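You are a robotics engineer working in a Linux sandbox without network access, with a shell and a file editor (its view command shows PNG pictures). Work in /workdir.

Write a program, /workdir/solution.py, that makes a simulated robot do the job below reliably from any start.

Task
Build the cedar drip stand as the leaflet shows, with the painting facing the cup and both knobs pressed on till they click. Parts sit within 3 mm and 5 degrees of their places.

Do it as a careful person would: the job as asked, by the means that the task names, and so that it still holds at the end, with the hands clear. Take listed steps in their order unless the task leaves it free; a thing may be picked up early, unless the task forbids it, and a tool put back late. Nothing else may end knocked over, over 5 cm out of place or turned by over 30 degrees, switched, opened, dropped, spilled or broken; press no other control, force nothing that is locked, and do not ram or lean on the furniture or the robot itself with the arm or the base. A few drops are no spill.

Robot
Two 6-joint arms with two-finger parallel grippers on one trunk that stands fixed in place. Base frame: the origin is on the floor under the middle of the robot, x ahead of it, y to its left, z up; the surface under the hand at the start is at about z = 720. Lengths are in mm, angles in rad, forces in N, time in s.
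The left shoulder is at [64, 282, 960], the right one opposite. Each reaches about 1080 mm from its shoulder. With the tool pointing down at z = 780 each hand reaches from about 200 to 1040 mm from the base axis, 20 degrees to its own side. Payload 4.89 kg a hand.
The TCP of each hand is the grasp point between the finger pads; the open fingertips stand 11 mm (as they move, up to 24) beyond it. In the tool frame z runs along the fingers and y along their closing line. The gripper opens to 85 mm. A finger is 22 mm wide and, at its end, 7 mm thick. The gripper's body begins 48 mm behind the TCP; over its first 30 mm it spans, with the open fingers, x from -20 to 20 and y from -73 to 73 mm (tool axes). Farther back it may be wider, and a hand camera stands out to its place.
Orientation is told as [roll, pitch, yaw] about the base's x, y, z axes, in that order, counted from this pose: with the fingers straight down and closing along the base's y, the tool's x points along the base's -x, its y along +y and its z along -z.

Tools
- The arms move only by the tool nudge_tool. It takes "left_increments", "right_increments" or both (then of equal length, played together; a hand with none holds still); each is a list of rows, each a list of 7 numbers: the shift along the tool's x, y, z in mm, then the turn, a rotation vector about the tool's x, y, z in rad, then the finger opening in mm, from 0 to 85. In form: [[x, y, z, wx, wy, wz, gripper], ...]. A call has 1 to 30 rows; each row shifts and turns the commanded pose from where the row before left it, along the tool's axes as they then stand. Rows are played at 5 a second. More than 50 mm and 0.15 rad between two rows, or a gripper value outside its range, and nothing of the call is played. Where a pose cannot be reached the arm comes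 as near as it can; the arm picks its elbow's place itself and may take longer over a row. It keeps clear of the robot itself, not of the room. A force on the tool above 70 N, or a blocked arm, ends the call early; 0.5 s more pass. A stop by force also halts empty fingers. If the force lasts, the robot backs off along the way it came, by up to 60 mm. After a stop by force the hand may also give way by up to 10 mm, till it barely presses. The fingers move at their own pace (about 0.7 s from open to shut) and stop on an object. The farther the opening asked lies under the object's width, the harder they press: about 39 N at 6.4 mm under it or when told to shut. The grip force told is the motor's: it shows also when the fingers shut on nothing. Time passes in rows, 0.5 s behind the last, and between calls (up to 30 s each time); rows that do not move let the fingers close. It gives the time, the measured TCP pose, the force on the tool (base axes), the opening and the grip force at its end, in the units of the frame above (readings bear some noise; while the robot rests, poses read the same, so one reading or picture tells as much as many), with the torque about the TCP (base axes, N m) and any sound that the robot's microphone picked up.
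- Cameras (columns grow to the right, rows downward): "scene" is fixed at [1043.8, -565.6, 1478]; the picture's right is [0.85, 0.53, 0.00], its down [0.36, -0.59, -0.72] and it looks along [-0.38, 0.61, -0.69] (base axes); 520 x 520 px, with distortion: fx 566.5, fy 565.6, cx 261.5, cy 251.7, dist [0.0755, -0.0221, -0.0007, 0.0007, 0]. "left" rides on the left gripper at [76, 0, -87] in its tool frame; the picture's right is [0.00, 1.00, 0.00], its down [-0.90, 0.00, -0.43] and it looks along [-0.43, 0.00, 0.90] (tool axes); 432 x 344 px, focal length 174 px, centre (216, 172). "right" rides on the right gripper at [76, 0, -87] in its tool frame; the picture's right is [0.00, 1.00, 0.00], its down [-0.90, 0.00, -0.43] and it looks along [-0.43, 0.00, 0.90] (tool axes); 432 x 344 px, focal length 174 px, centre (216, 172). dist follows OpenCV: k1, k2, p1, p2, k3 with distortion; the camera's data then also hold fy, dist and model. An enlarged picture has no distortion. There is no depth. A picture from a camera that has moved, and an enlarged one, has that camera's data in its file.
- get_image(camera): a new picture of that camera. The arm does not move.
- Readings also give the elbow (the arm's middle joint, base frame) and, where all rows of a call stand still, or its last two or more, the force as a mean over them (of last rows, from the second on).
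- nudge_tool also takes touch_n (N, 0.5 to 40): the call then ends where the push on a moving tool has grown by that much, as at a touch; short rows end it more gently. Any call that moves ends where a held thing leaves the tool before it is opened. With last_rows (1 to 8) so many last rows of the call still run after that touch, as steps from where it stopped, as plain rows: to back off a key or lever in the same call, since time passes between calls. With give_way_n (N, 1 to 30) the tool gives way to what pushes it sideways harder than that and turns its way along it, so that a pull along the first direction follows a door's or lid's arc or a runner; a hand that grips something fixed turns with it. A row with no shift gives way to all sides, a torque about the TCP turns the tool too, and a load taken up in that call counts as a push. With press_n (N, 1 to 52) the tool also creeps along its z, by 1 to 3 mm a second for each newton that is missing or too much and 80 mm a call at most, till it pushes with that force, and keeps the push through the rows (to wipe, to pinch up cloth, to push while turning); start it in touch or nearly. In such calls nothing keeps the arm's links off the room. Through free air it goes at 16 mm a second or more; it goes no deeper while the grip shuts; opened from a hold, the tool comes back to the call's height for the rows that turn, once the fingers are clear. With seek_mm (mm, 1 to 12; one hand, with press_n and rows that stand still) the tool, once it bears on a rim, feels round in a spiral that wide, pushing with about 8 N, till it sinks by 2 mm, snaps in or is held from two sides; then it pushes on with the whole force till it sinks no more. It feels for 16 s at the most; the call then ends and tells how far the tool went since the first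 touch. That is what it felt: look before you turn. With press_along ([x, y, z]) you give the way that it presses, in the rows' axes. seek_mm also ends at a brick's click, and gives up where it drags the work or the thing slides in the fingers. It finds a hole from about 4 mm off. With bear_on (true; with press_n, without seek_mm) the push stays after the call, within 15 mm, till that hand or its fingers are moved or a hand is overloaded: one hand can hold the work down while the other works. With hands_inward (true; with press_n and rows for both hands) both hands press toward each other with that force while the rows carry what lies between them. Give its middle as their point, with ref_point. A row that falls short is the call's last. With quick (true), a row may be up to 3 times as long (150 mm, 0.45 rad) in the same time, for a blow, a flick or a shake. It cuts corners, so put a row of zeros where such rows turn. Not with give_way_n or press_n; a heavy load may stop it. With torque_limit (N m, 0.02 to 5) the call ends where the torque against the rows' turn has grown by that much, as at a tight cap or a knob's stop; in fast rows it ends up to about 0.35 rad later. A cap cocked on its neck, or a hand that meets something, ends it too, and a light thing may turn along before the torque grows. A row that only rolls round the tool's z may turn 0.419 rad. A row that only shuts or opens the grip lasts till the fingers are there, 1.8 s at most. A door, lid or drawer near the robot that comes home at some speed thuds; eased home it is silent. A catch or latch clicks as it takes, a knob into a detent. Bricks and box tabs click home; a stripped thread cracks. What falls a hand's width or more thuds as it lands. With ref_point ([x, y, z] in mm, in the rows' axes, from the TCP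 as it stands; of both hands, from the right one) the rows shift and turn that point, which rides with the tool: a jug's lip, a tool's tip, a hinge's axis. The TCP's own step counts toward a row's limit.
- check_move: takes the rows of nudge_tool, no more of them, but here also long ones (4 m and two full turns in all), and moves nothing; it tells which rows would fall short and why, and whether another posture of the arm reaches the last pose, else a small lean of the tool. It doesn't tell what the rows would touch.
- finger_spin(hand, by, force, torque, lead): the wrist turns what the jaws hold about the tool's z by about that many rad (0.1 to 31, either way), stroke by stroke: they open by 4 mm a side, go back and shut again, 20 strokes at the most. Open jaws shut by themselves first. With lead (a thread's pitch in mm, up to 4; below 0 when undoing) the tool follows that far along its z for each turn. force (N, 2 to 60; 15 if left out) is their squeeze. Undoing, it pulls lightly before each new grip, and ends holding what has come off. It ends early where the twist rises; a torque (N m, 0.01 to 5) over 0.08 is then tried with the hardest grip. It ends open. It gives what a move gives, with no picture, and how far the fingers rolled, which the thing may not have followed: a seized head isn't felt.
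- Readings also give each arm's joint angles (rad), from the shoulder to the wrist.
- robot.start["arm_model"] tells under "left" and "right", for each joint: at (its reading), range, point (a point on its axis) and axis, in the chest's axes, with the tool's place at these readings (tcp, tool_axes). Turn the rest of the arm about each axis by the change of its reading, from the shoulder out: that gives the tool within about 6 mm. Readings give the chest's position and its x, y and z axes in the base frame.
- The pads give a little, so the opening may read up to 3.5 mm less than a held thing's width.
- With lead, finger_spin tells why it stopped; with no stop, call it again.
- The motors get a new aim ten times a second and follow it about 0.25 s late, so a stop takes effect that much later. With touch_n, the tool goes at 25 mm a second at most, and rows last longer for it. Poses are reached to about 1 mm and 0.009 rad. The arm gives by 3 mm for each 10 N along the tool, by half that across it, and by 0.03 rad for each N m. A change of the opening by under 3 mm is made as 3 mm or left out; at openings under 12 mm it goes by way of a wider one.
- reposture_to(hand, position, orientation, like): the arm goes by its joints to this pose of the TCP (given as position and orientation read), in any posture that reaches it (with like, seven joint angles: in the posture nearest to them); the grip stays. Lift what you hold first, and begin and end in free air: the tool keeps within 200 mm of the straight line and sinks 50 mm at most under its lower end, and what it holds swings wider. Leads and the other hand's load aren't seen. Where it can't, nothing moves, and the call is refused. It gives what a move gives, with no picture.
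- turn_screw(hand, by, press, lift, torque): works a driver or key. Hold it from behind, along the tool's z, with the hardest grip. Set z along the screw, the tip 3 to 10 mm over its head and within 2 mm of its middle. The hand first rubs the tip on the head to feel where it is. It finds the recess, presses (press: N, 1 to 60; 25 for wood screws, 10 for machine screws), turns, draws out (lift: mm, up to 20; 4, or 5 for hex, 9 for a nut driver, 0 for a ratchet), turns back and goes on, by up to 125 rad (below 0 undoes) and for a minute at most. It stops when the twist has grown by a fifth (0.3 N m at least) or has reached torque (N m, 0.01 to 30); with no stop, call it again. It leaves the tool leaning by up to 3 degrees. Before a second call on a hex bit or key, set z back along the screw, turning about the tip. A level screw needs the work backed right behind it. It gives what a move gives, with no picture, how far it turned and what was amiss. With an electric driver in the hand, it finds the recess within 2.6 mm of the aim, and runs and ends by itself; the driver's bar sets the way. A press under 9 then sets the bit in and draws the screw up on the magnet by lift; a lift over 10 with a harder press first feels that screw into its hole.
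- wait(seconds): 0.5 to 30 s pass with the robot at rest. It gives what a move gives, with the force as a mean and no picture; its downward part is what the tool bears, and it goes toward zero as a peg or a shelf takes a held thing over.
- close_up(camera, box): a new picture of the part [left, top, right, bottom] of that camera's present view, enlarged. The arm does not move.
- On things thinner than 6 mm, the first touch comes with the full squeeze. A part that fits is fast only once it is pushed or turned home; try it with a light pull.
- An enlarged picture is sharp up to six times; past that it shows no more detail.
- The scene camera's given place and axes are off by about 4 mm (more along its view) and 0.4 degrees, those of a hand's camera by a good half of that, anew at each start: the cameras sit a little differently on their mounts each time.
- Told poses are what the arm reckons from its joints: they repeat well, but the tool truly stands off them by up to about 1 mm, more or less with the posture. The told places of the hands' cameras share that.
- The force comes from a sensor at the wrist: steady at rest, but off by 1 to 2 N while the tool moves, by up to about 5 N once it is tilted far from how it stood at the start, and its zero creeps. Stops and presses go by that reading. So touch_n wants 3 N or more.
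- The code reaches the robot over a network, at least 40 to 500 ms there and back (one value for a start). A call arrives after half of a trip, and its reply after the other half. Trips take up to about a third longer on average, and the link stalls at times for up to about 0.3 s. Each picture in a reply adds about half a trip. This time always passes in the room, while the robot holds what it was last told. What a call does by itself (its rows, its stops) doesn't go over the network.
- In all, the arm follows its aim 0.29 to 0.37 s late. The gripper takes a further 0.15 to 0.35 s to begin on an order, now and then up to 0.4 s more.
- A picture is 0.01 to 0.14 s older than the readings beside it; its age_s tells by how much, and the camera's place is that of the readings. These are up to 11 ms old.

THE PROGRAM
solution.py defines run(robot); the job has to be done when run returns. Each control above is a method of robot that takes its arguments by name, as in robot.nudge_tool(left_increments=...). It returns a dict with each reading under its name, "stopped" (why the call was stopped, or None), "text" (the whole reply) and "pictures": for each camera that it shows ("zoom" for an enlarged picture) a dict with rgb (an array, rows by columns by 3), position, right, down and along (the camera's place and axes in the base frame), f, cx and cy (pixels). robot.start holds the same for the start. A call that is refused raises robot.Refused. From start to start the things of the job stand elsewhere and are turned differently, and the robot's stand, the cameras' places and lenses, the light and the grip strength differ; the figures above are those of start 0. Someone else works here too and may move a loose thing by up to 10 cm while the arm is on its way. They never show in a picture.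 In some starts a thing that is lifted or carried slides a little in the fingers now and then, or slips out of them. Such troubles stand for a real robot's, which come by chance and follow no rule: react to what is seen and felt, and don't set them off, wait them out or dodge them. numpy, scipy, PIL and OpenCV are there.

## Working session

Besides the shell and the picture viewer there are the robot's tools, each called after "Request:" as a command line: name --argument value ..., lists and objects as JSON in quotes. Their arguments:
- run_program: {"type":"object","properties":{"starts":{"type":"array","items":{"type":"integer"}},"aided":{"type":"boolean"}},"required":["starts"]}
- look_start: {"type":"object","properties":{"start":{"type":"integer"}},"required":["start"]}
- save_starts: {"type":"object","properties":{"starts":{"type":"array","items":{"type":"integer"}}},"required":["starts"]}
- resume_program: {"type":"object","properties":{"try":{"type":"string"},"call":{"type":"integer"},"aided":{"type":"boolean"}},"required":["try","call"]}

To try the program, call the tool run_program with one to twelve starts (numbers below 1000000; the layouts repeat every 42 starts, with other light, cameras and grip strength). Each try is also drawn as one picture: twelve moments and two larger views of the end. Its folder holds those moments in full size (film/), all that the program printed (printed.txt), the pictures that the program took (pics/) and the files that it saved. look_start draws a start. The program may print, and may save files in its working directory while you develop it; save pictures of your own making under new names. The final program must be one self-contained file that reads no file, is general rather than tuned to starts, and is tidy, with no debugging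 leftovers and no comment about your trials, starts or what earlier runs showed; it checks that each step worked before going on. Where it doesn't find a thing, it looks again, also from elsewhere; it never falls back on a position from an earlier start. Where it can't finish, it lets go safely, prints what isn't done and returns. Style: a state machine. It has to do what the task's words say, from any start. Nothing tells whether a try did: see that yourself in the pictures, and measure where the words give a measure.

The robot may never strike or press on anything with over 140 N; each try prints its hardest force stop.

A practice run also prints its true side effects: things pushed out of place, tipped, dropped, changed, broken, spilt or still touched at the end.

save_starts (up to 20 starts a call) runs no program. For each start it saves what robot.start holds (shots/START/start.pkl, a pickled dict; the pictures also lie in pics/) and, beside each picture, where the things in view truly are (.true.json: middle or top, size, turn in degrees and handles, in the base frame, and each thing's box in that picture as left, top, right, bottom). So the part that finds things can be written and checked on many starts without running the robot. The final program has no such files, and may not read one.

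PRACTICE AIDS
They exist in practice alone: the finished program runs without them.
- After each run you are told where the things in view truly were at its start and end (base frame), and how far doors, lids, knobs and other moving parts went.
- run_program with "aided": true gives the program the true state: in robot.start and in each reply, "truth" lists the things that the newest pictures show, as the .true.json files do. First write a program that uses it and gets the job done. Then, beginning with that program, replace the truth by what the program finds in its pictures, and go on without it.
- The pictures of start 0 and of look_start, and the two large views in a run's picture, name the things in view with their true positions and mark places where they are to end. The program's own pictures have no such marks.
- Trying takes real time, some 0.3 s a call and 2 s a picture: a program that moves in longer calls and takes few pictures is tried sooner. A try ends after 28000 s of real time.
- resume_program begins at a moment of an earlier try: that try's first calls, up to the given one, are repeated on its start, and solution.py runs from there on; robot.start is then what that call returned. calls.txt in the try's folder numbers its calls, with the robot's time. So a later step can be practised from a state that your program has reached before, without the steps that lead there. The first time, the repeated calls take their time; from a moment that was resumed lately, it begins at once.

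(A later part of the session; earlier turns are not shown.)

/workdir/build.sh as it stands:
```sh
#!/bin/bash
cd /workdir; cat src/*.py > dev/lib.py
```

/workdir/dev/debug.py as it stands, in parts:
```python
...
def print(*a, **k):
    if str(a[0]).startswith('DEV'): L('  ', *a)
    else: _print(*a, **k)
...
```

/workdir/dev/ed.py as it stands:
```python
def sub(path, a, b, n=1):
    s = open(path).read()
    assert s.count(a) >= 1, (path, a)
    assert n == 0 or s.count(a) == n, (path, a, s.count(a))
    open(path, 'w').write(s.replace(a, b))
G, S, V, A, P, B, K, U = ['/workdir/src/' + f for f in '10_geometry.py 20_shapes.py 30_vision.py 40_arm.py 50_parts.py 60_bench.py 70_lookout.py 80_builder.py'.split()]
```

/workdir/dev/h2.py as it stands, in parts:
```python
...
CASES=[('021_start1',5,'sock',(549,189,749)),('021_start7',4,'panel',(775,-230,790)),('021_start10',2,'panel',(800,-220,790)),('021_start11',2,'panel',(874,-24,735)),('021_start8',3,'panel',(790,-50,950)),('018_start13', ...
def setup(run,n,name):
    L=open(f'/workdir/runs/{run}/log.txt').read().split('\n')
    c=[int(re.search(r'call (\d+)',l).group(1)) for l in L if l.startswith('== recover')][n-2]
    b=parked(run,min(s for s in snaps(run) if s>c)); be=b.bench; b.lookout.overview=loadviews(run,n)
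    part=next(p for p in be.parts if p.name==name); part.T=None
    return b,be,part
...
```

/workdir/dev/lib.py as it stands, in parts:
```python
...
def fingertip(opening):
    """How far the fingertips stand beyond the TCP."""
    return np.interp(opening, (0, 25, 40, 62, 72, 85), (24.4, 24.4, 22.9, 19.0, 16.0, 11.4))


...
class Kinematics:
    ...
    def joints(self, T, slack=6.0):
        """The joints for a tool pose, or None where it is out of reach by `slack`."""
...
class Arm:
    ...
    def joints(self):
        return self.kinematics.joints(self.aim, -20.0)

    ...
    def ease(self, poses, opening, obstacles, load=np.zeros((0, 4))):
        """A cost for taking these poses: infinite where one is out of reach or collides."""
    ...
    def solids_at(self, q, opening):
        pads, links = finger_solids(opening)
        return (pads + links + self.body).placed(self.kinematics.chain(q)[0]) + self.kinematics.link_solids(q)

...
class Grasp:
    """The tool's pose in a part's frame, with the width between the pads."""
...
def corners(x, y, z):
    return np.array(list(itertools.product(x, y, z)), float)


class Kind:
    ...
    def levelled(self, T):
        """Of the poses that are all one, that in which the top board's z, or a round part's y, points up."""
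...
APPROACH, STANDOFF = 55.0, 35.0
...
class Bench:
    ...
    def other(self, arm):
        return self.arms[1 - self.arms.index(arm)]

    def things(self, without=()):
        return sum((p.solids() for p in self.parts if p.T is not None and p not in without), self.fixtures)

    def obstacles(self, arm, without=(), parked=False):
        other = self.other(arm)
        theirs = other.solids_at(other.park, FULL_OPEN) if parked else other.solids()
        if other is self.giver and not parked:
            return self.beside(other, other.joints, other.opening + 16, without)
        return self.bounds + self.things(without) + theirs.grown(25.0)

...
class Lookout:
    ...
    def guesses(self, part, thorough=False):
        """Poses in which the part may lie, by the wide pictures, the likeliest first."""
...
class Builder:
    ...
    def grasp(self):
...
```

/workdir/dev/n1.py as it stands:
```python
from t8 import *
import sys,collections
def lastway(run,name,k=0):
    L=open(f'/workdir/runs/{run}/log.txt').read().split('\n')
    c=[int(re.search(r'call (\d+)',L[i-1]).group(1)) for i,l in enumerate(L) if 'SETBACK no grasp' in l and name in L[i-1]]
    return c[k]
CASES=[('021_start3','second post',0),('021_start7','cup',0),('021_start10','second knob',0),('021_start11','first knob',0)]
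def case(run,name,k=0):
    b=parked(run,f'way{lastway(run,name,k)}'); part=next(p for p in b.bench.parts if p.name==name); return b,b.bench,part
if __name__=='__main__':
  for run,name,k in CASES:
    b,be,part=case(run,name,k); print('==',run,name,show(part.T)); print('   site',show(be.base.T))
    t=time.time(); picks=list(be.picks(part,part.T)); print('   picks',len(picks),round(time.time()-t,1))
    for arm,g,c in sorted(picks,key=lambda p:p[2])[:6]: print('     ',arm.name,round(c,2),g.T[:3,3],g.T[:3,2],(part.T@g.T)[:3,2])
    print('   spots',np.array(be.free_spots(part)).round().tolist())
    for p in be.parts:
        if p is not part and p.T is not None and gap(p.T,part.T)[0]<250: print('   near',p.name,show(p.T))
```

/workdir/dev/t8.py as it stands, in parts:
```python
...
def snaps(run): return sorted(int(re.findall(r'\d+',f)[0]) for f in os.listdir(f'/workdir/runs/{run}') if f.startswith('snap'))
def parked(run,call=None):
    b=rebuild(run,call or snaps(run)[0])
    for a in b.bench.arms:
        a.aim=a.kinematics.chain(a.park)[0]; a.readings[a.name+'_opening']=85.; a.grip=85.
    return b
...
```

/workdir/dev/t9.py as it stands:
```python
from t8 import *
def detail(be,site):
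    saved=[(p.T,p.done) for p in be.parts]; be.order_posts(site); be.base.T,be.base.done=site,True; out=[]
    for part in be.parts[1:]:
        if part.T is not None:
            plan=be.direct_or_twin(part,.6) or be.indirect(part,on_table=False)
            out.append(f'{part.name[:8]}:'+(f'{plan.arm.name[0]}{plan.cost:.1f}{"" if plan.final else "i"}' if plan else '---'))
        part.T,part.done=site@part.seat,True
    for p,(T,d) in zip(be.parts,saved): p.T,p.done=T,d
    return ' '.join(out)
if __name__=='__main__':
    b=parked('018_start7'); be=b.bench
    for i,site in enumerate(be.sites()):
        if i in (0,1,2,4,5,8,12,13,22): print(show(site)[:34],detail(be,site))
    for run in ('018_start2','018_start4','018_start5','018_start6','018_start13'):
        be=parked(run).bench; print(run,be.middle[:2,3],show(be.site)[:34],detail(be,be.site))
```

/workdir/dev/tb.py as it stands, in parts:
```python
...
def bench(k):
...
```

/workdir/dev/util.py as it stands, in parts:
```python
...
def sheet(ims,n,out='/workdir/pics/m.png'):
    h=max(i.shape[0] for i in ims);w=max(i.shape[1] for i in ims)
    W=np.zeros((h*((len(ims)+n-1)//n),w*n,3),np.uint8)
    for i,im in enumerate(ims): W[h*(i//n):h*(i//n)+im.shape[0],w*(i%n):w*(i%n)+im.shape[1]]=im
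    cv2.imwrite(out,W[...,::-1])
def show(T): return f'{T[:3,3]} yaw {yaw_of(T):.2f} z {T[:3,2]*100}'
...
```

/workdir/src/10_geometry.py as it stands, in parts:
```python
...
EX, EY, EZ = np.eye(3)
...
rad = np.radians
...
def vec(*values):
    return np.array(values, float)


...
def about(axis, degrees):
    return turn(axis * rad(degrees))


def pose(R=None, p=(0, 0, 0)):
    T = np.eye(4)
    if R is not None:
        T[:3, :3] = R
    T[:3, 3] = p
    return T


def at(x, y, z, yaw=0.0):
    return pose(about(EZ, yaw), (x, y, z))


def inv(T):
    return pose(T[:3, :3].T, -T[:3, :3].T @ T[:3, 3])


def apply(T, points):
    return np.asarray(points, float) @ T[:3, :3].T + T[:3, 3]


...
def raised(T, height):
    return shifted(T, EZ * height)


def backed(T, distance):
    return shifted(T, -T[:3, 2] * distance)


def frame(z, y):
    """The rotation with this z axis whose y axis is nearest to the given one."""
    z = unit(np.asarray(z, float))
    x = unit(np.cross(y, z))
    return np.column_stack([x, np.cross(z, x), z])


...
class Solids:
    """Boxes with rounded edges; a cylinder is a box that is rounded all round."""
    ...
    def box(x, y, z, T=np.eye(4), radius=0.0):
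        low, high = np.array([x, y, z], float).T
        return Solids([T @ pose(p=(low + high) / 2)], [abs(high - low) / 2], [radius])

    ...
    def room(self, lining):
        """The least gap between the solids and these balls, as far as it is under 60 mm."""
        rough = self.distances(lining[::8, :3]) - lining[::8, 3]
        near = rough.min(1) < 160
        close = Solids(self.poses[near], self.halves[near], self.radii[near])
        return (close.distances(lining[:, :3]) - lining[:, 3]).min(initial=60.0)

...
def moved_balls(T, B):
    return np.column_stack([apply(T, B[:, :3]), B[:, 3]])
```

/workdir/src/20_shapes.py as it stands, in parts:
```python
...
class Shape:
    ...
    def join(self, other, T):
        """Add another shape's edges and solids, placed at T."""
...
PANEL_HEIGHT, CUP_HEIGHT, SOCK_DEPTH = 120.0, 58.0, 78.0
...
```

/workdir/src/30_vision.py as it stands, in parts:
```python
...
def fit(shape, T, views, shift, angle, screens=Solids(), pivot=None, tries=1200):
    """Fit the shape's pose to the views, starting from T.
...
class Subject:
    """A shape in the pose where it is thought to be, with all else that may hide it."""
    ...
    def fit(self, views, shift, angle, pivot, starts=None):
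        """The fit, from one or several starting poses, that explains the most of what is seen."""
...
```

View /workdir/pics/m.png

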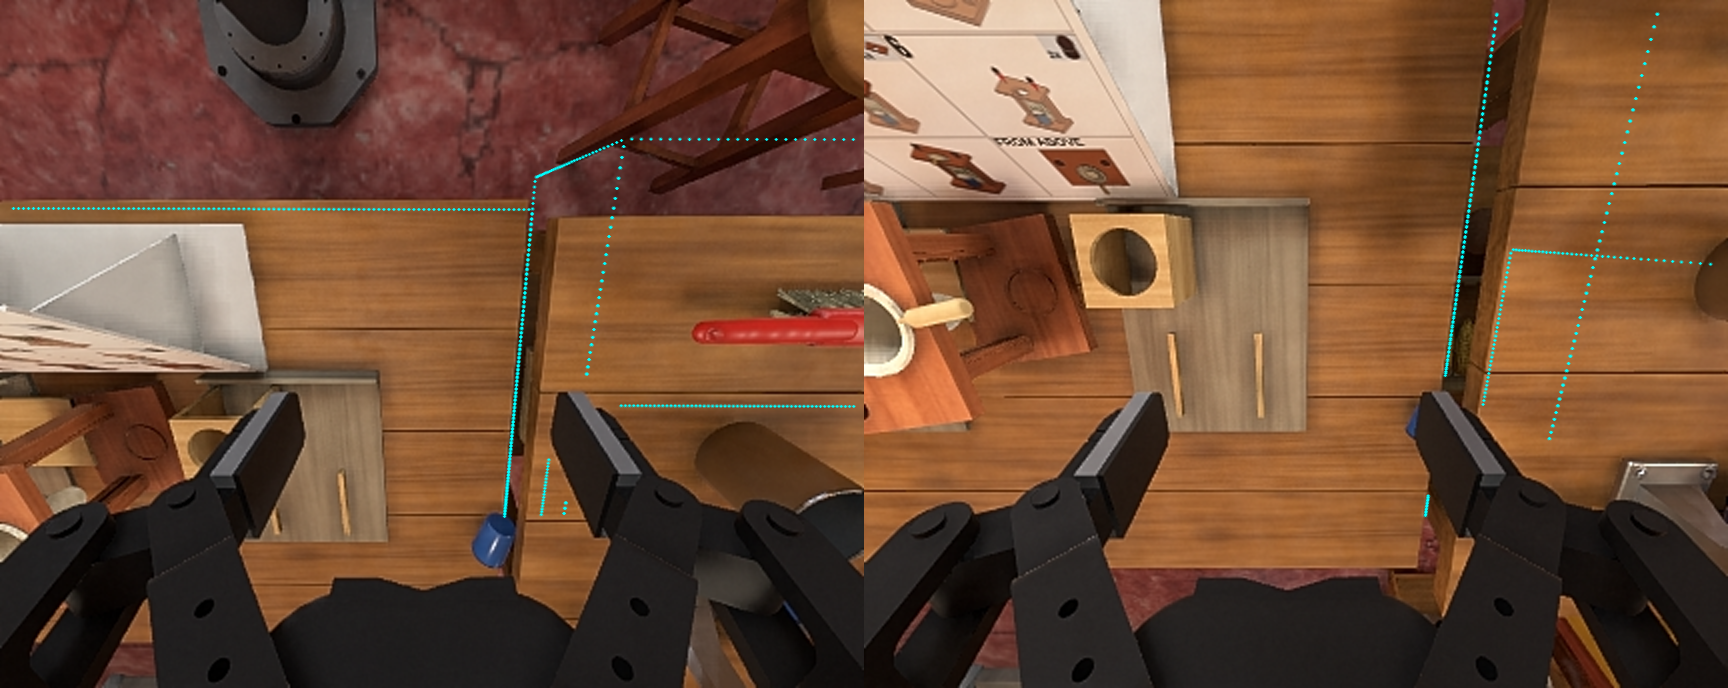

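```bash
cd /workdir/dev && cat exp4.py; cat tb.py | head -30; ls ../runs/018_start6 | head -20; grep -n "^== " ../runs/018_start6/log.txt | sed -n 1,40p
```

```text
def steps(b, state, until):
    while state is not None and state.__func__ is not until.__func__: state = state()
def lay(b, spot, yaw, face):
    be = b.bench; part = b.part = be.parts[3]
    steps(b, b.locate, b.choose_way)
    picks = list(be.picks(part, part.T))
    goals = [at(*spot, yaw + d) @ pose(about(EX, face * 58), (0, 0, 3)) for d in (0, 180, 90, 270)]
    for g in goals:
        plan = be.plan(part, picks, [g], False)
        if plan: break
    plan.final = False; b.adopt(plan); L('lay', plan.arm.name, _show(plan.goal))
    steps(b, b.grasp, b.next_step)
    part.T = None; b.lookout.fresh = False
    steps(b, b.locate, b.choose_way); L('flat at', _show(part.T), apply(part.T, part.kind.middle))
def experiment(b):
    be = b.bench; part = be.parts[3]; r = be.arms[1]
    spot = be.middle[:3, 3] + (8, -450, 0); spot[2] = TABLE
    lay(b, spot, 90, -1)
    T = part.T; c = apply(T, part.kind.middle); n = T[:3, 1] * np.sign(T[2, 1])
    # corner pinch
    best = None
    for sx, sz, s in itertools.product((1, -1), (1, -1), (1, -1)):
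        d = unit(T[:3, 0] * sx + T[:3, 2] * sz); corner = apply(T, (55 * sx, 0, 60 + 60 * sz))
        R = frame(-EZ, s * np.cross(EZ, d)); p = corner - d * 9.0; p[2] = TABLE + 1.2 + fingertip(38)
        G = pose(R, p); cost = r.ease([G, raised(G, 55)], 56, be.obstacles(r, [part]) .placed(at(0, 0, -3)))
        if best is None or cost < best[0]: best = cost, G
    G = best[1]; L('pinch', best[0], _show(G))
    be.park(be.arms[0]); be.go(r, raised(G, 55), 54)
    b.plan.arm = r
    b.glide(raised(G, -10), 3.0); floor = r.T[2, 3] - fingertip(54); L('floor', floor)
    r.play([raised(r.aim, floor + 1.8 + fingertip(38) - r.aim[2, 3])])
    for w in (44, 38, 32, 26):
        r.set_fingers(w); L('asked', w, 'opening', r.opening, 'force', r.reading('finger_force')); r.picture()
        if r.opening > w + 5: break
    r.play([raised(r.aim, 40)], step=8.); L('lifted', r.opening, r.reading('finger_force')); r.picture()
    r.robot.wait(seconds=3); r.picture(); r.play([r.aim]); L('later', r.opening)
    b.glide(raised(r.aim, -42), 3.); r.set_fingers(54); r.play([raised(r.aim, 55)])
    # friction of the fingertips on the table
    P = pose(DOWN, be.middle[:3, 3] + (120, -430, 0)); P[2, 3] = TABLE + 24.4
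    be.go(r, raised(P, 50), 0.); b.glide(raised(P, -10), 4.)
    for f in (8., 8., 16.):
        r.play([shifted(r.aim, (-20, 0, 0))], step=1., press_n=f); L('slide', f, r.reading('ft_force'))
    r.play([raised(r.aim, 50)])
    # drag the panel
    part.T = None; b.lookout.fresh = False; steps(b, b.locate, b.choose_way); c = apply(part.T, part.kind.middle); L('now at', c)
    P = pose(DOWN, c + (0, 0, 3 + fingertip(50)))
    be.go(r, raised(P, 50), 50.); b.glide(raised(P, -10), 4.)
    r.play([shifted(r.aim, (40, 0, 0))], step=3., press_n=5.); L('drag', r.reading('ft_force'))
    r.play([r.aim @ at(0, 0, 0, 40)], angle=.05, press_n=5.); L('turn', r.reading('ft_force'))
    r.play([raised(r.aim, 50)]); r.picture()
    b.lookout.examine(part, shifted(part.T, (40, 0, 0)) @ turned_about(part.kind.middle, about(EY, 40 * -np.sign(part.T[2, 1])))); L('after drag', _show(part.T), None if part.T is None else apply(part.T, part.kind.middle))
def run(robot):
    spy = Spy(robot); s = pickle.load(open(RESUME, 'rb')); spy.start = s['start']; DEV['calls'] = s['calls']
    b = Builder(spy); b.bench.arms[0].note(robot.wait(seconds=0.5)); DEV['calls'] += 1; _restore(b, s)
    try: experiment(b)
    except Exception: L(traceback.format_exc()); print(traceback.format_exc()[-600:])
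"""benches from the truth"""
from t9 import *
def truth(k):
    out={}
    for cam in ('scene','left','right'):
        for t in json.load(open(f'/workdir/shots/{k}/pics/000_{cam}.true.json'))['things']:
            if all(t['centre']!=u['centre'] for u in out.get(t['name'],[])): out.setdefault(t['name'],[]).append(t)
    for a,b,d in (('post board','sock board',-490),('sock board','post board',490)):
        if a not in out: out[a]=[dict(centre=np.add(out[b][0]['centre'],(0,d,0)))]
    return out
def bench(k):
    st=pickle.load(open(f'/workdir/shots/{k}/start.pkl','rb')); b=Builder(Fake(st)); be=b.bench; t=truth(k)
    for a in be.arms: a.aim=a.kinematics.chain(a.park)[0]; a.readings[a.name+'_opening']=85.
    be.furnish([at(*t[n][0]['centre'][:2],728,0) for n in ('post board','sock board')])
    if 'white collecting cup' in t: be.fixtures+=BOWL.solids.placed(at(*t['white collecting cup'][0]['centre'][:2],720)).grown(4)
    b.lookout.table=(abs(GRID-be.middle[:2,3]-(22,8))<(378,540)).all(-1)
    wood=b.lookout.table&(be.fixtures.distances(np.insert(CELLS,2,722,1)).min(0).reshape(GRID.shape[:2])>0)
    be.bare_wood=ndimage.uniform_filter(wood.astype(np.float32),25)
    base=t['cedar stand base'][0]; be.base.T=at(*base['centre'][:2],740,base['yaw'])
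    for p in be.parts:
        if p.kind.stores:
            i=int(p.name=='second post'); p.T=be.trays[p.kind.stores[i][0]]@p.kind.stores[i][1]
    def small(p,d):
        R=np.eye(3) if d['tilt']<45 else about(EZ,d['yaw'])@about(EX,86)
        p.T=p.kind.levelled(pose(R,vec(*d['centre'])-R@p.kind.middle))
    if 'little blue cup' in t: small(be.parts[4],t['little blue cup'][0])
    for p,d in zip(be.parts[6:8],t.get('dark knob',[])): small(p,d)
    return b
def detail(be,site):
    saved=[(p.T,p.done) for p in be.parts]; be.base.T,be.base.done=site,True; out=[]
calls.txt
film
film.png
fit001.pkl
fit002.pkl
fit003.pkl
fit004.pkl
fit005.pkl
fit006.pkl
fit007.pkl
fit008.pkl
fit009.pkl
fit010.pkl
fit011.pkl
fit012.pkl
fit013.pkl
fit014.pkl
fit015.pkl
fit016.pkl
fit017.pkl
1:== start [] call 0 cpu 1
26:== next_step [] call 24 cpu 71
27:== locate [second knob] call 24 cpu 71
32:== choose_way [second knob] call 28 cpu 77
34:== grasp [second knob] call 28 cpu 78
43:== carry [second knob] call 35 cpu 79
47:== set_down [second knob] call 38 cpu 79
52:== release [second knob] call 41 cpu 80
55:== next_step [second knob] call 43 cpu 80
56:== locate [base] call 43 cpu 80
62:== choose_way [base] call 48 cpu 81
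64:== grasp [base] call 48 cpu 82
75:== carry [base] call 57 cpu 83
78:== set_down [base] call 59 cpu 83
83:== release [base] call 62 cpu 83
86:== check [base] call 64 cpu 83
89:== next_step [base] call 67 cpu 85
90:== locate [first post] call 67 cpu 85
97:== choose_way [first post] call 73 cpu 87
99:== grasp [first post] call 73 cpu 87
109:== carry [first post] call 81 cpu 89
112:== align [first post] call 83 cpu 89
129:== insert [first post] call 99 cpu 104
137:== release [first post] call 105 cpu 105
140:== check [first post] call 107 cpu 105
146:== next_step [first post] call 111 cpu 107
147:== locate [second post] call 111 cpu 107
154:== choose_way [second post] call 117 cpu 110
156:== grasp [second post] call 117 cpu 110
165:== carry [second post] call 124 cpu 111
168:== align [second post] call 126 cpu 111
182:== insert [second post] call 136 cpu 119
191:== release [second post] call 143 cpu 119
194:== check [second post] call 145 cpu 119
200:== next_step [second post] call 147 cpu 120
201:== locate [panel] call 147 cpu 120
208:== choose_way [panel] call 154 cpu 122
210:== grasp [panel] call 154 cpu 123
220:== carry [panel] call 162 cpu 123
223:== align [panel] call 164 cpu 124
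```

```bash
cd /workdir && cat > src/65_lever.py <<'EOF'


class Lever:
    """A way to raise the panel from where it lies flat, to get a finger under it.

    One hand stands behind the far edge as a stop. The other presses one fingertip against
    the near edge, swings it up, slips the fingertip under it and shuts the fingers.
    """

    OPENING, FIRST_LEAN = 30.0, 18.0

    def __init__(self, part, twin, arm, side, angle):
        T = part.T @ twin
        up, self.length = T[:3, 1] * np.sign(T[2, 1]), 2 * abs(twin[:3, 2]) @ part.kind.corners[-1] - abs(twin[2, 2]) * PANEL_HEIGHT
        lying = pose(frame(up, np.cross(up, T[:3, 2])), apply(part.T, part.kind.middle) - T[:3, 2] * self.length / 2 - 3 * up)
        self.slope = np.degrees(np.arcsin(lying[2, 0]))
        self.hinge = lying @ pose(about(EY, self.slope))
        self.panel, self.arm, self.side, self.angle = inv(lying) @ part.T, arm, side, angle
        self.stop = None

    def raised_to(self, angle):
        """The frame of the panel's far lower edge, x along it and z out of it, when it stands at this angle."""
        return self.hinge @ pose(about(EY, -angle), 6 * EX * (np.sin(rad(angle)) - np.sin(rad(self.slope))))

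    def tool(self, angle, lean, out=0.0, up=2.6):
        """The tool's pose with its outer fingertip at the raised edge, or so far out from and up on that."""
        R = self.hinge[:3, :3] @ frame(about(EY, lean) @ -EZ, self.side * EX)
        tip = vec(0, self.side * self.OPENING / 2, fingertip(self.OPENING))
        return pose(R, apply(self.raised_to(angle), (self.length + out, 0, up)) - R @ tip)

    def swing(self, share):
        """The panel's angle and the tool's lean along the swing."""
        return (self.slope + share * (self.angle - self.slope),
                self.FIRST_LEAN + share ** 2 * (135 - self.angle - self.FIRST_LEAN))

    def under(self):
        return self.tool(*self.swing(1), -20.0, -0.5)

    def pinch(self):
        """The grasp in which it ends, and the panel's pose in that."""
        standing = self.raised_to(self.angle + 7)
        T = standing @ self.panel
        return Grasp(inv(T) @ standing @ pose(frame(-EX, -self.side * EZ), (self.length + 2, 0, 3)), 6.0, 0.0, 8.0), T

    def stops(self):
        """Poses for the other hand, with its fingertips on the ground behind the far edge."""
        for tilt, azimuth, roll in itertools.product((8, 25, 42), (180, 135, 225, 90, 270), (0, 180, 90, 270)):
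            R = self.hinge[:3, :3] @ frame(about(EZ, azimuth) @ about(EY, tilt) @ -EZ, EY) @ about(EZ, roll)
            tips = corners((-11, 11), (-7, 7), (fingertip(0) - 6, fingertip(0))) @ (R.T @ self.hinge[:3, :3])
            low = tips[tips[:, 2] < tips[:, 2].min() + 7]
            yield pose(R, apply(self.hinge, -vec(low[:, 0].max() + 3, low[:, 1].mean(), low[:, 2].min() - 0.5)))

    def rate(self, bench, part):
        """Choose the stop, and tell what this way costs; it is infinite where the arms cannot go it."""
        arm, other, (grasp, T) = self.arm, bench.other(self.arm), self.pinch()
        first = raised(self.tool(*self.swing(0), 7.0), 3)
        swing = [first, raised(first, APPROACH), *(self.tool(*self.swing(share)) for share in (0.3, 0.6, 0.8, 1)), self.under()]
        around = bench.obstacles(arm, [part], parked=True)
        cost = arm.ease([*swing, T @ grasp.T, raised(T @ grasp.T, part.kind.lift)], self.OPENING, around)
        if cost == np.inf or bench.things([part]).room(moved_balls(raised(T, 8), part.kind.balls)) < 0:
            return np.inf
        around = sum((arm.solids_at(arm.kinematics.joints(P), self.OPENING) for P in swing[::2]), bench.bounds)
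        around += bench.things([part]) + Solids.box((50, self.length), (-60, 60), (0, 6), self.raised_to(self.angle))
        for self.stop in self.stops():
            more = other.ease([raised(self.stop, 3.5), backed(self.stop, APPROACH)], 0.0, around)
            if more < np.inf:
                return cost + more + (1 + self.stop[2, 2]) * 3
        return np.inf
EOF
cd dev && cat > /tmp/e1.py <<'EOF'
from ed import *
sub('/workdir/src/65_lever.py','''    def __init__(self, part, twin, arm, side, angle):
        T = part.T @ twin
        up, self.length = T[:3, 1] * np.sign(T[2, 1]), 2 * abs(twin[:3, 2]) @ part.kind.corners[-1] - abs(twin[2, 2]) * PANEL_HEIGHT
        lying = pose(frame(up, np.cross(up, T[:3, 2])), apply(part.T, part.kind.middle) - T[:3, 2] * self.length / 2 - 3 * up)
''','''    def __init__(self, part, edge, arm, side, angle):
        up, out = part.T[:3, 1] * np.sign(part.T[2, 1]), part.T[:3, :3] @ edge
        self.length = abs(edge) @ vec(110, 0, PANEL_HEIGHT)
        lying = pose(frame(up, np.cross(up, out)), apply(part.T, part.kind.middle) - out * self.length / 2 - 3 * up)
''')
open('/workdir/src/65_lever.py','a').write('''

def best_lever(bench, part):
    """The cheapest way to raise the panel, by its top edge if that can be, or None."""
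    best, least = None, np.inf
    for edge, arm, side, angle in itertools.product((EZ, EX, -EX, -EZ), bench.arms, (1, -1), (62, 72, 54)):
        lever, extra = Lever(part, edge, arm, side, angle), 1.0 - edge[2] + abs(angle - 62) / 20
        if extra < least and -3 < lever.slope < 45 and abs(lever.hinge[2, 1]) < 0.3:
            cost = extra + lever.rate(bench, part)
            if cost < least:
                best, least = lever, cost
    return best
''')
EOF
PYTHONPATH=. python /tmp/e1.py && ../build.sh && cat > lv1.py <<'EOF'
from n2 import *
def stage(run,k):
    for c in snaps(run):
        b=parked(run,c)
        if all(p.done for p in b.bench.parts[:k]) and not b.bench.parts[k].done: return b
def flats(be,part,n,rng):
    out=[]
    while len(out)<n:
        p=be.middle[:3,3]+(rng.uniform(-110,150),rng.uniform(-330,60),0); yaw=rng.uniform(0,360); face=rng.choice([1,-1])
        for z in np.arange(723.5,745,1.):
            T=at(p[0],p[1],z,yaw)@pose(about(EX,90*face))@pose(p=-part.kind.middle)
            if be.things([part]).room(moved_balls(T,part.kind.balls))>0: out.append(T); break
    return out
if __name__=='__main__':
  rng=np.random.default_rng(1)
  for run in ['018_start6','021_start1','021_start3','021_start7','021_start8','021_start10','021_start11','018_start13']:
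    b=stage(run,3)
    if not b: continue
    be=b.bench; part=be.parts[3]; res=[]; t=time.time()
    for T in flats(be,part,10,rng):
        part.T=T; lv=best_lever(be,part); m=apply(T,part.kind.middle)-be.middle[:3,3]
        res.append(f'({m[0]:.0f},{m[1]:.0f},{m[2]:.0f}):'+('-' if not lv else f'{lv.arm.name[0]}{lv.angle}/{np.degrees(np.arccos(-lv.stop[2,2])):.0f}'))
    print(run,be.middle[:2,3].round(),round(time.time()-t),' '.join(res))
EOF
python lv1.py
```

```text
018_start6 [792.  25.] 3 (-31,-153,24):- (-57,-228,22):r62/8 (128,-315,18):- (103,-64,24):- (99,-255,20):- (-39,-327,20):- (43,-320,20):- (129,-8,24):r62/25 (106,-306,20):- (-64,-175,22):-
021_start1 [698.  81.] 3 (-0,-289,20):r62/8 (-47,-230,22):r72/25 (90,-125,12):- (-30,-176,22):r62/25 (21,-323,20):r62/8 (150,-228,12):- (88,-320,20):- (28,-91,24):- (138,-270,12):r62/8 (134,-321,20):-
021_start7 [835. -66.] 3 (-41,-218,22):- (59,-93,24):- (52,-284,20):- (11,-294,20):- (128,-69,12):- (108,-308,20):- (136,-77,12):- (146,-329,20):- (56,-312,20):- (-41,-220,22):-
021_start8 [806. -32.] 4 (84,-281,20):- (-47,-137,24):- (31,-247,20):- (66,-250,20):- (1,-282,20):- (143,-264,20):- (-30,-130,24):- (-8,-122,24):- (113,-244,20):- (125,-292,20):-
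021_start10 [684. -16.] 4 (-67,-209,22):r62/8 (-17,-296,20):r62/8 (-4,-141,24):r62/8 (-74,-165,24):r54/8 (141,57,4):r62/25 (66,-49,24):- (95,-134,12):- (126,-36,22):r62/8 (-54,-262,20):r62/8 (145,-44,4):r72/25
021_start11 [756.  28.] 3 (123,-224,20):- (-20,-298,20):r72/25 (130,35,4):- (21,-315,20):- (19,-292,20):r62/8 (100,-238,20):- (133,-267,20):- (121,-4,24):r62/8 (115,-273,20):- (-39,-196,22):r62/8
018_start13 [ 680. -117.] 2 (139,-297,20):- (-33,-179,22):r62/8 (117,9,24):l62/8 (86,-300,20):- (85,-55,24):r62/8 (103,-254,20):- (143,-52,12):r62/25 (103,-238,20):- (130,-302,20):- (127,-273,20):-
```

```bash
cd /workdir/runs && grep -l "after drag" */log.txt | while read f; do echo $f; grep -n "pinch\|floor\|asked\|lifted\|later\|slide\|now at\|drag\|turn\|flat at\|lay" $f | cut -c1-200; done
```

```text
019_start6/log.txt
7:lay right [ 800.1 -425.1  723. ] yaw 180.0 z [-0.   -0.85  0.53]
25:  43 t=97.1 nudge r n=17 {'touch_n': 4.0} p=[ 798.1 -527.   785.7] F=[-0.7  2.1  4.4] o=5.9 stopped in row 17 (right hand): the force on the tool changed by as much as was asked; the commanded pose
45:flat at [ 803.4 -430.2  722.9] yaw 176.3 z [-0.07 -1.   -0.  ] [ 799.51 -490.04  722.78]
46:pinch 0.3553030303030293 [ 747.5 -540.4  744.3] yaw 41.3 z [-0. -0. -1.]
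50:  70 t=180.1 nudge r n=27 {'touch_n': 3.0} p=[ 748.1 -540.8  739.7] F=[-1.2 -0.4  1.1] o=54.3 stopped in row 27 (right hand): the force on the tool changed by as much as was asked; the commanded po
51:floor 719.2818181818183
54:asked 44 opening 44.3 force 0.0
56:asked 38 opening 38.3 force 0.1
58:asked 32 opening 32.4 force 0.1
60:asked 26 opening 26.5 force 0.1
62:lifted 26.5 0.1
65:later 26.5
66:  85 t=206.0 nudge r n=17 {'touch_n': 3.0} p=[ 747.4 -540.7  743.5] F=[-0.6 -0.2  1.1] o=26.5 stopped in row 17 (right hand): the force on the tool changed by as much as was asked; the commanded po
71:  90 t=221.2 nudge r n=25 {'touch_n': 4.0} p=[ 912.  -405.7  743.4] F=[-1.1 -0.6  1. ] o=0.0 stopped in row 24 (right hand): the force on the tool changed by as much as was asked; the commanded pos
73:slide 8.0 [4.7, -0.1, 7.7]
75:slide 8.0 [4.0, -0.5, 7.6]
77:slide 16.0 [9.4, 0.0, 16.1]
95:now at [ 804.79 -485.62  723.16]
98:  118 t=312.5 nudge r n=24 {'touch_n': 4.0} p=[ 805.  -485.8  746.5] F=[-0.9 -0.4  1.6] o=50.5 stopped in row 22 (right hand): the force on the tool changed by as much as was asked; the commanded p
100:drag [-3.0, -1.5, 3.7]
102:turn [-1.2, -0.7, 5.5]
106:after drag None None
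```

```bash
cd /workdir/runs/019_start6 && tail -12 log.txt | cut -c1-220; ls pics | tail -8; cd ../../dev; python - <<'EOF'
from util import *
import os
fs=sorted(f for f in os.listdir('/workdir/runs/019_start6/pics') if f.endswith('png'))[-6:]
sheet([cv2.imread('/workdir/runs/019_start6/pics/'+f)[...,::-1].copy() for f in fs],3)
EOF
```

```text
now at [ 804.79 -485.62  723.16]
  116 t=300.9 nudge r n=1  p=[ 808.3 -376.1  830.2] F=[-0.4 -1.  -1.4] o=50.5  
  117 t=307.3 nudge r n=27  p=[ 805.2 -486.2  796.9] F=[-0.6 -1.2 -0.3] o=50.5  
  118 t=312.5 nudge r n=24 {'touch_n': 4.0} p=[ 805.  -485.8  746.5] F=[-0.9 -0.4  1.6] o=50.5 stopped in row 22 (right hand): the force on the tool changed by as much as was asked; the commanded pose now  
  119 t=316.2 nudge r n=14 {'press_n': 5.0} p=[ 845.7 -486.1  746.3] F=[-3.  -1.5  3.7] o=50.5  
drag [-3.0, -1.5, 3.7]
  120 t=319.9 nudge r n=14 {'press_n': 5.0} p=[ 846.3 -486.   746.5] F=[-1.2 -0.7  5.5] o=50.5  
turn [-1.2, -0.7, 5.5]
  121 t=321.2 nudge r n=2  p=[ 845.7 -485.7  794.2] F=[-0.2 -0.5  0.3] o=50.5  
  124 t=326.8 nudge r n=17  p=[ 837.4 -623.5  786.8] F=[-0.4  1.5  3.6] o=50.5  
   fit#9 panel views 2 share 0.14 n 420 moved [ 4.62 -0.76  4.88] [  6.82   1.32 175.  ] 0.6s
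after drag None None
144_zoom.json
144_zoom.png
152_right.json
152_right.png
153_zoom.json
153_zoom.png
155_zoom.json
155_zoom.png
```

View /workdir/pics/m.png

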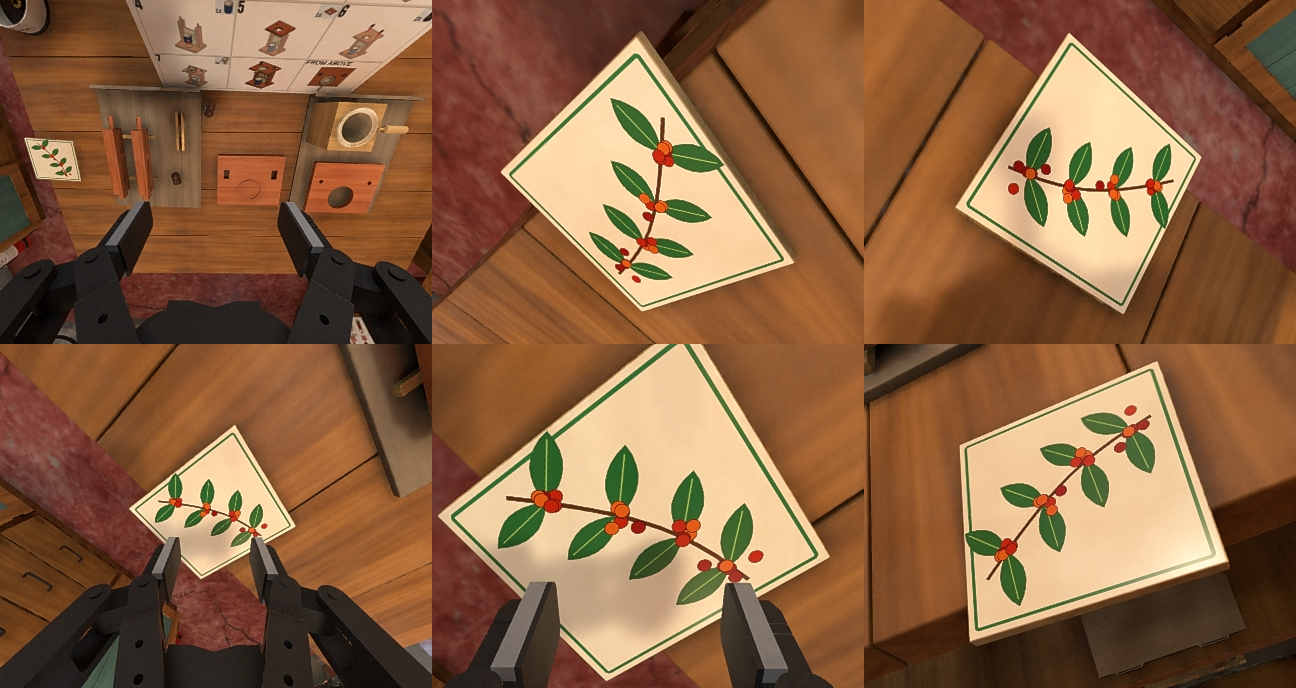

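```bash
cd /workdir && cp src/65_lever.py bak/lever_two_hands.py && cat > src/65_lever.py <<'EOF'


class Scoop:
    """A way to take the panel where it lies flat with a gap under one edge.

    One fingertip goes under that edge and swings it up, pushing on a little all the
    while; when the panel stands steeply the fingers slide down over it and shut.
    """

    OPENING, UPRIGHT = 30.0, 72.0

    def __init__(self, part, edge, aside, depth, side):
        up, out = part.T[:3, 1] * np.sign(part.T[2, 1]), part.T[:3, :3] @ edge
        length, slope = abs(edge) @ vec(110, 0, PANEL_HEIGHT), np.degrees(np.arcsin(out[2]))
        lying = pose(frame(up, np.cross(up, out)), apply(part.T, part.kind.middle)) @ at(-length / 2, aside, -3)

        def panel(angle):
            return lying @ pose(about(EY, slope - angle))

        def tool(angle, lean, under, below):
            R = panel(0)[:3, :3] @ frame(about(EY, lean) @ -EZ, side * EX)
            tip = vec(0, side * self.OPENING / 2, fingertip(self.OPENING))
            return pose(R, apply(panel(angle), (length - under, 0, -below)) - R @ tip)

        lean = min(44.0, 75.0 - slope)
        self.entry = [tool(slope, lean, under, depth) for under in (-6, depth + 5)]
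        self.swing = [tool(slope + 7, lean + 6, depth + 8, depth), tool(18 + 0.7 * slope, 58 - 0.7 * slope, depth + 11, depth / 2),
                      tool(36 + 0.4 * slope, 54 - 0.4 * slope, 20, 1), tool(52, 42, 23, 1), tool(64, 28, 25, 1)]
        self.T = panel(self.UPRIGHT) @ inv(lying) @ part.T
        pinch = panel(self.UPRIGHT) @ pose(frame(-EX, -side * EZ), (length, 0, 3))
        self.grasp = Grasp(inv(self.T) @ pinch, 6.0, 0.0, (self.OPENING - 6.0) / 2)
        self.level = -8 < slope < 42 and abs(lying[2, 1]) < 0.45

    def cost(self, arm, obstacles):
        """What it costs this arm, whose fingertips may all but touch the ground."""
        pinch = self.T @ self.grasp.T
        poses = [raised(T, 2.5) for T in self.entry] + self.swing + [raised(self.entry[0], APPROACH), pinch, raised(pinch, 40)]
        return arm.ease(poses, self.OPENING, obstacles) if self.level else np.inf


def best_scoop(bench, part):
    """The cheapest (arm, scoop) for the panel, by its top edge if that can be, or None."""
    best, least = None, np.inf
    obstacles = {arm: bench.obstacles(arm, [part], parked=True) for arm in bench.arms}
    for edge, depth, aside, side in itertools.product((EZ, EX, -EX, -EZ), (10, 6, 3), (0, -16, 16, -34, 34), (1, -1)):
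        scoop, extra = Scoop(part, edge, aside, depth, side), (edge[2] < 1) + 4 / depth + (aside / 35) ** 2
        for arm in bench.arms:
            cost = extra + scoop.cost(arm, obstacles[arm]) if extra < least else np.inf
            if cost < least:
                best, least = (arm, scoop), cost
    return best
EOF
cd dev && ../build.sh && sed -i 's/lv=best_lever(be,part)/lv=best_scoop(be,part)/; s/f.{lv.arm.name\[0\]}{lv.angle}.*$/lv[0].name[0]+str(lv[1].grasp.T[:3,3].round().astype(int).tolist()).replace(" ","")))/' lv1.py && python lv1.py; python - <<'EOF'
from n2 import *
for run,n,name,tr in h2.CASES[3:4]+h2.CASES[5:6]:
    b,be,part=h2.setup(run,n,name); part.grasped=1; G=b.lookout.guesses(part,True)[0]; kind=part.kind
    f=Subject(kind.shape,G,be.things([part])).fit(b.lookout.overview,6.,5.,kind.middle,[G@t for t in kind.twins]); part.T=kind.levelled(f.T); print('==',run,name,show(part.T),round(f.share,2)); s=best_scoop(be,part); print(s and (s[0].name,s[1].grasp.T[:3,3]))
EOF
```

```text
018_start6 [792.  25.] 3 (-31,-153,24):r[-55,0,76] (-57,-228,22):r[55,0,76] (128,-315,18):r[34,0,120] (103,-64,24):r[55,0,44] (99,-255,20):r[-55,0,44] (-39,-327,20):r[55,0,44] (43,-320,20):r[55,0,60] (129,-8,24):- (106,-306,20):r[34,0,120] (-64,-175,22):r[-16,0,0]
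021_start1 [698.  81.] 3 (-0,-289,20):r[16,0,0] (-47,-230,22):r[16,0,0] (90,-125,12):- (-30,-176,22):r[-16,0,0] (21,-323,20):r[0,0,120] (150,-228,12):- (88,-320,20):r[-16,0,0] (28,-91,24):r[16,0,0] (138,-270,12):r[-34,0,0] (134,-321,20):r[-55,0,60]
021_start7 [835. -66.] 3 (-41,-218,22):r[-55,0,44] (59,-93,24):r[16,0,0] (52,-284,20):r[-55,0,60] (11,-294,20):r[55,0,76] (128,-69,12):- (108,-308,20):r[-16,0,120] (136,-77,12):- (146,-329,20):r[0,0,0] (56,-312,20):r[-55,0,60] (-41,-220,22):r[55,0,60]
021_start8 [806. -32.] 3 (84,-281,20):r[0,0,120] (-47,-137,24):r[34,0,0] (31,-247,20):r[55,0,60] (66,-250,20):r[0,0,120] (1,-282,20):r[0,0,0] (143,-264,20):r[55,0,44] (-30,-130,24):r[-55,0,26] (-8,-122,24):- (113,-244,20):r[-55,0,76] (125,-292,20):r[-34,0,120]
021_start10 [684. -16.] 3 (-67,-209,22):r[-55,0,60] (-17,-296,20):r[16,0,120] (-4,-141,24):r[0,0,0] (-74,-165,24):r[16,0,120] (141,57,4):- (66,-49,24):r[-34,0,120] (95,-134,12):- (126,-36,22):r[-55,0,60] (-54,-262,20):r[16,0,120] (145,-44,4):-
021_start11 [756.  28.] 3 (123,-224,20):r[0,0,120] (-20,-298,20):r[55,0,60] (130,35,4):- (21,-315,20):r[0,0,0] (19,-292,20):r[0,0,0] (100,-238,20):r[0,0,120] (133,-267,20):- (121,-4,24):r[-34,0,0] (115,-273,20):r[-16,0,0] (-39,-196,22):r[-16,0,120]
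018_start13 [ 680. -117.] 2 (139,-297,20):r[-55,0,76] (-33,-179,22):r[0,0,120] (117,9,24):l[0,0,120] (86,-300,20):r[-55,0,60] (85,-55,24):r[-55,0,76] (103,-254,20):r[-34,0,0] (143,-52,12):- (103,-238,20):r[0,0,0] (130,-302,20):r[-55,0,60] (127,-273,20):r[0,0,120]
== 021_start11 panel [823.9  -54.35 746.46] yaw -57.32 z [ 83.16  53.03 -16.52] 0.59
None
== 018_start13 panel [ 618.31 -316.83  744.13] yaw -177.69 z [-4.04 99.92 -0.59] 0.95
('right', array([-55.,   0.,  60.]))
```

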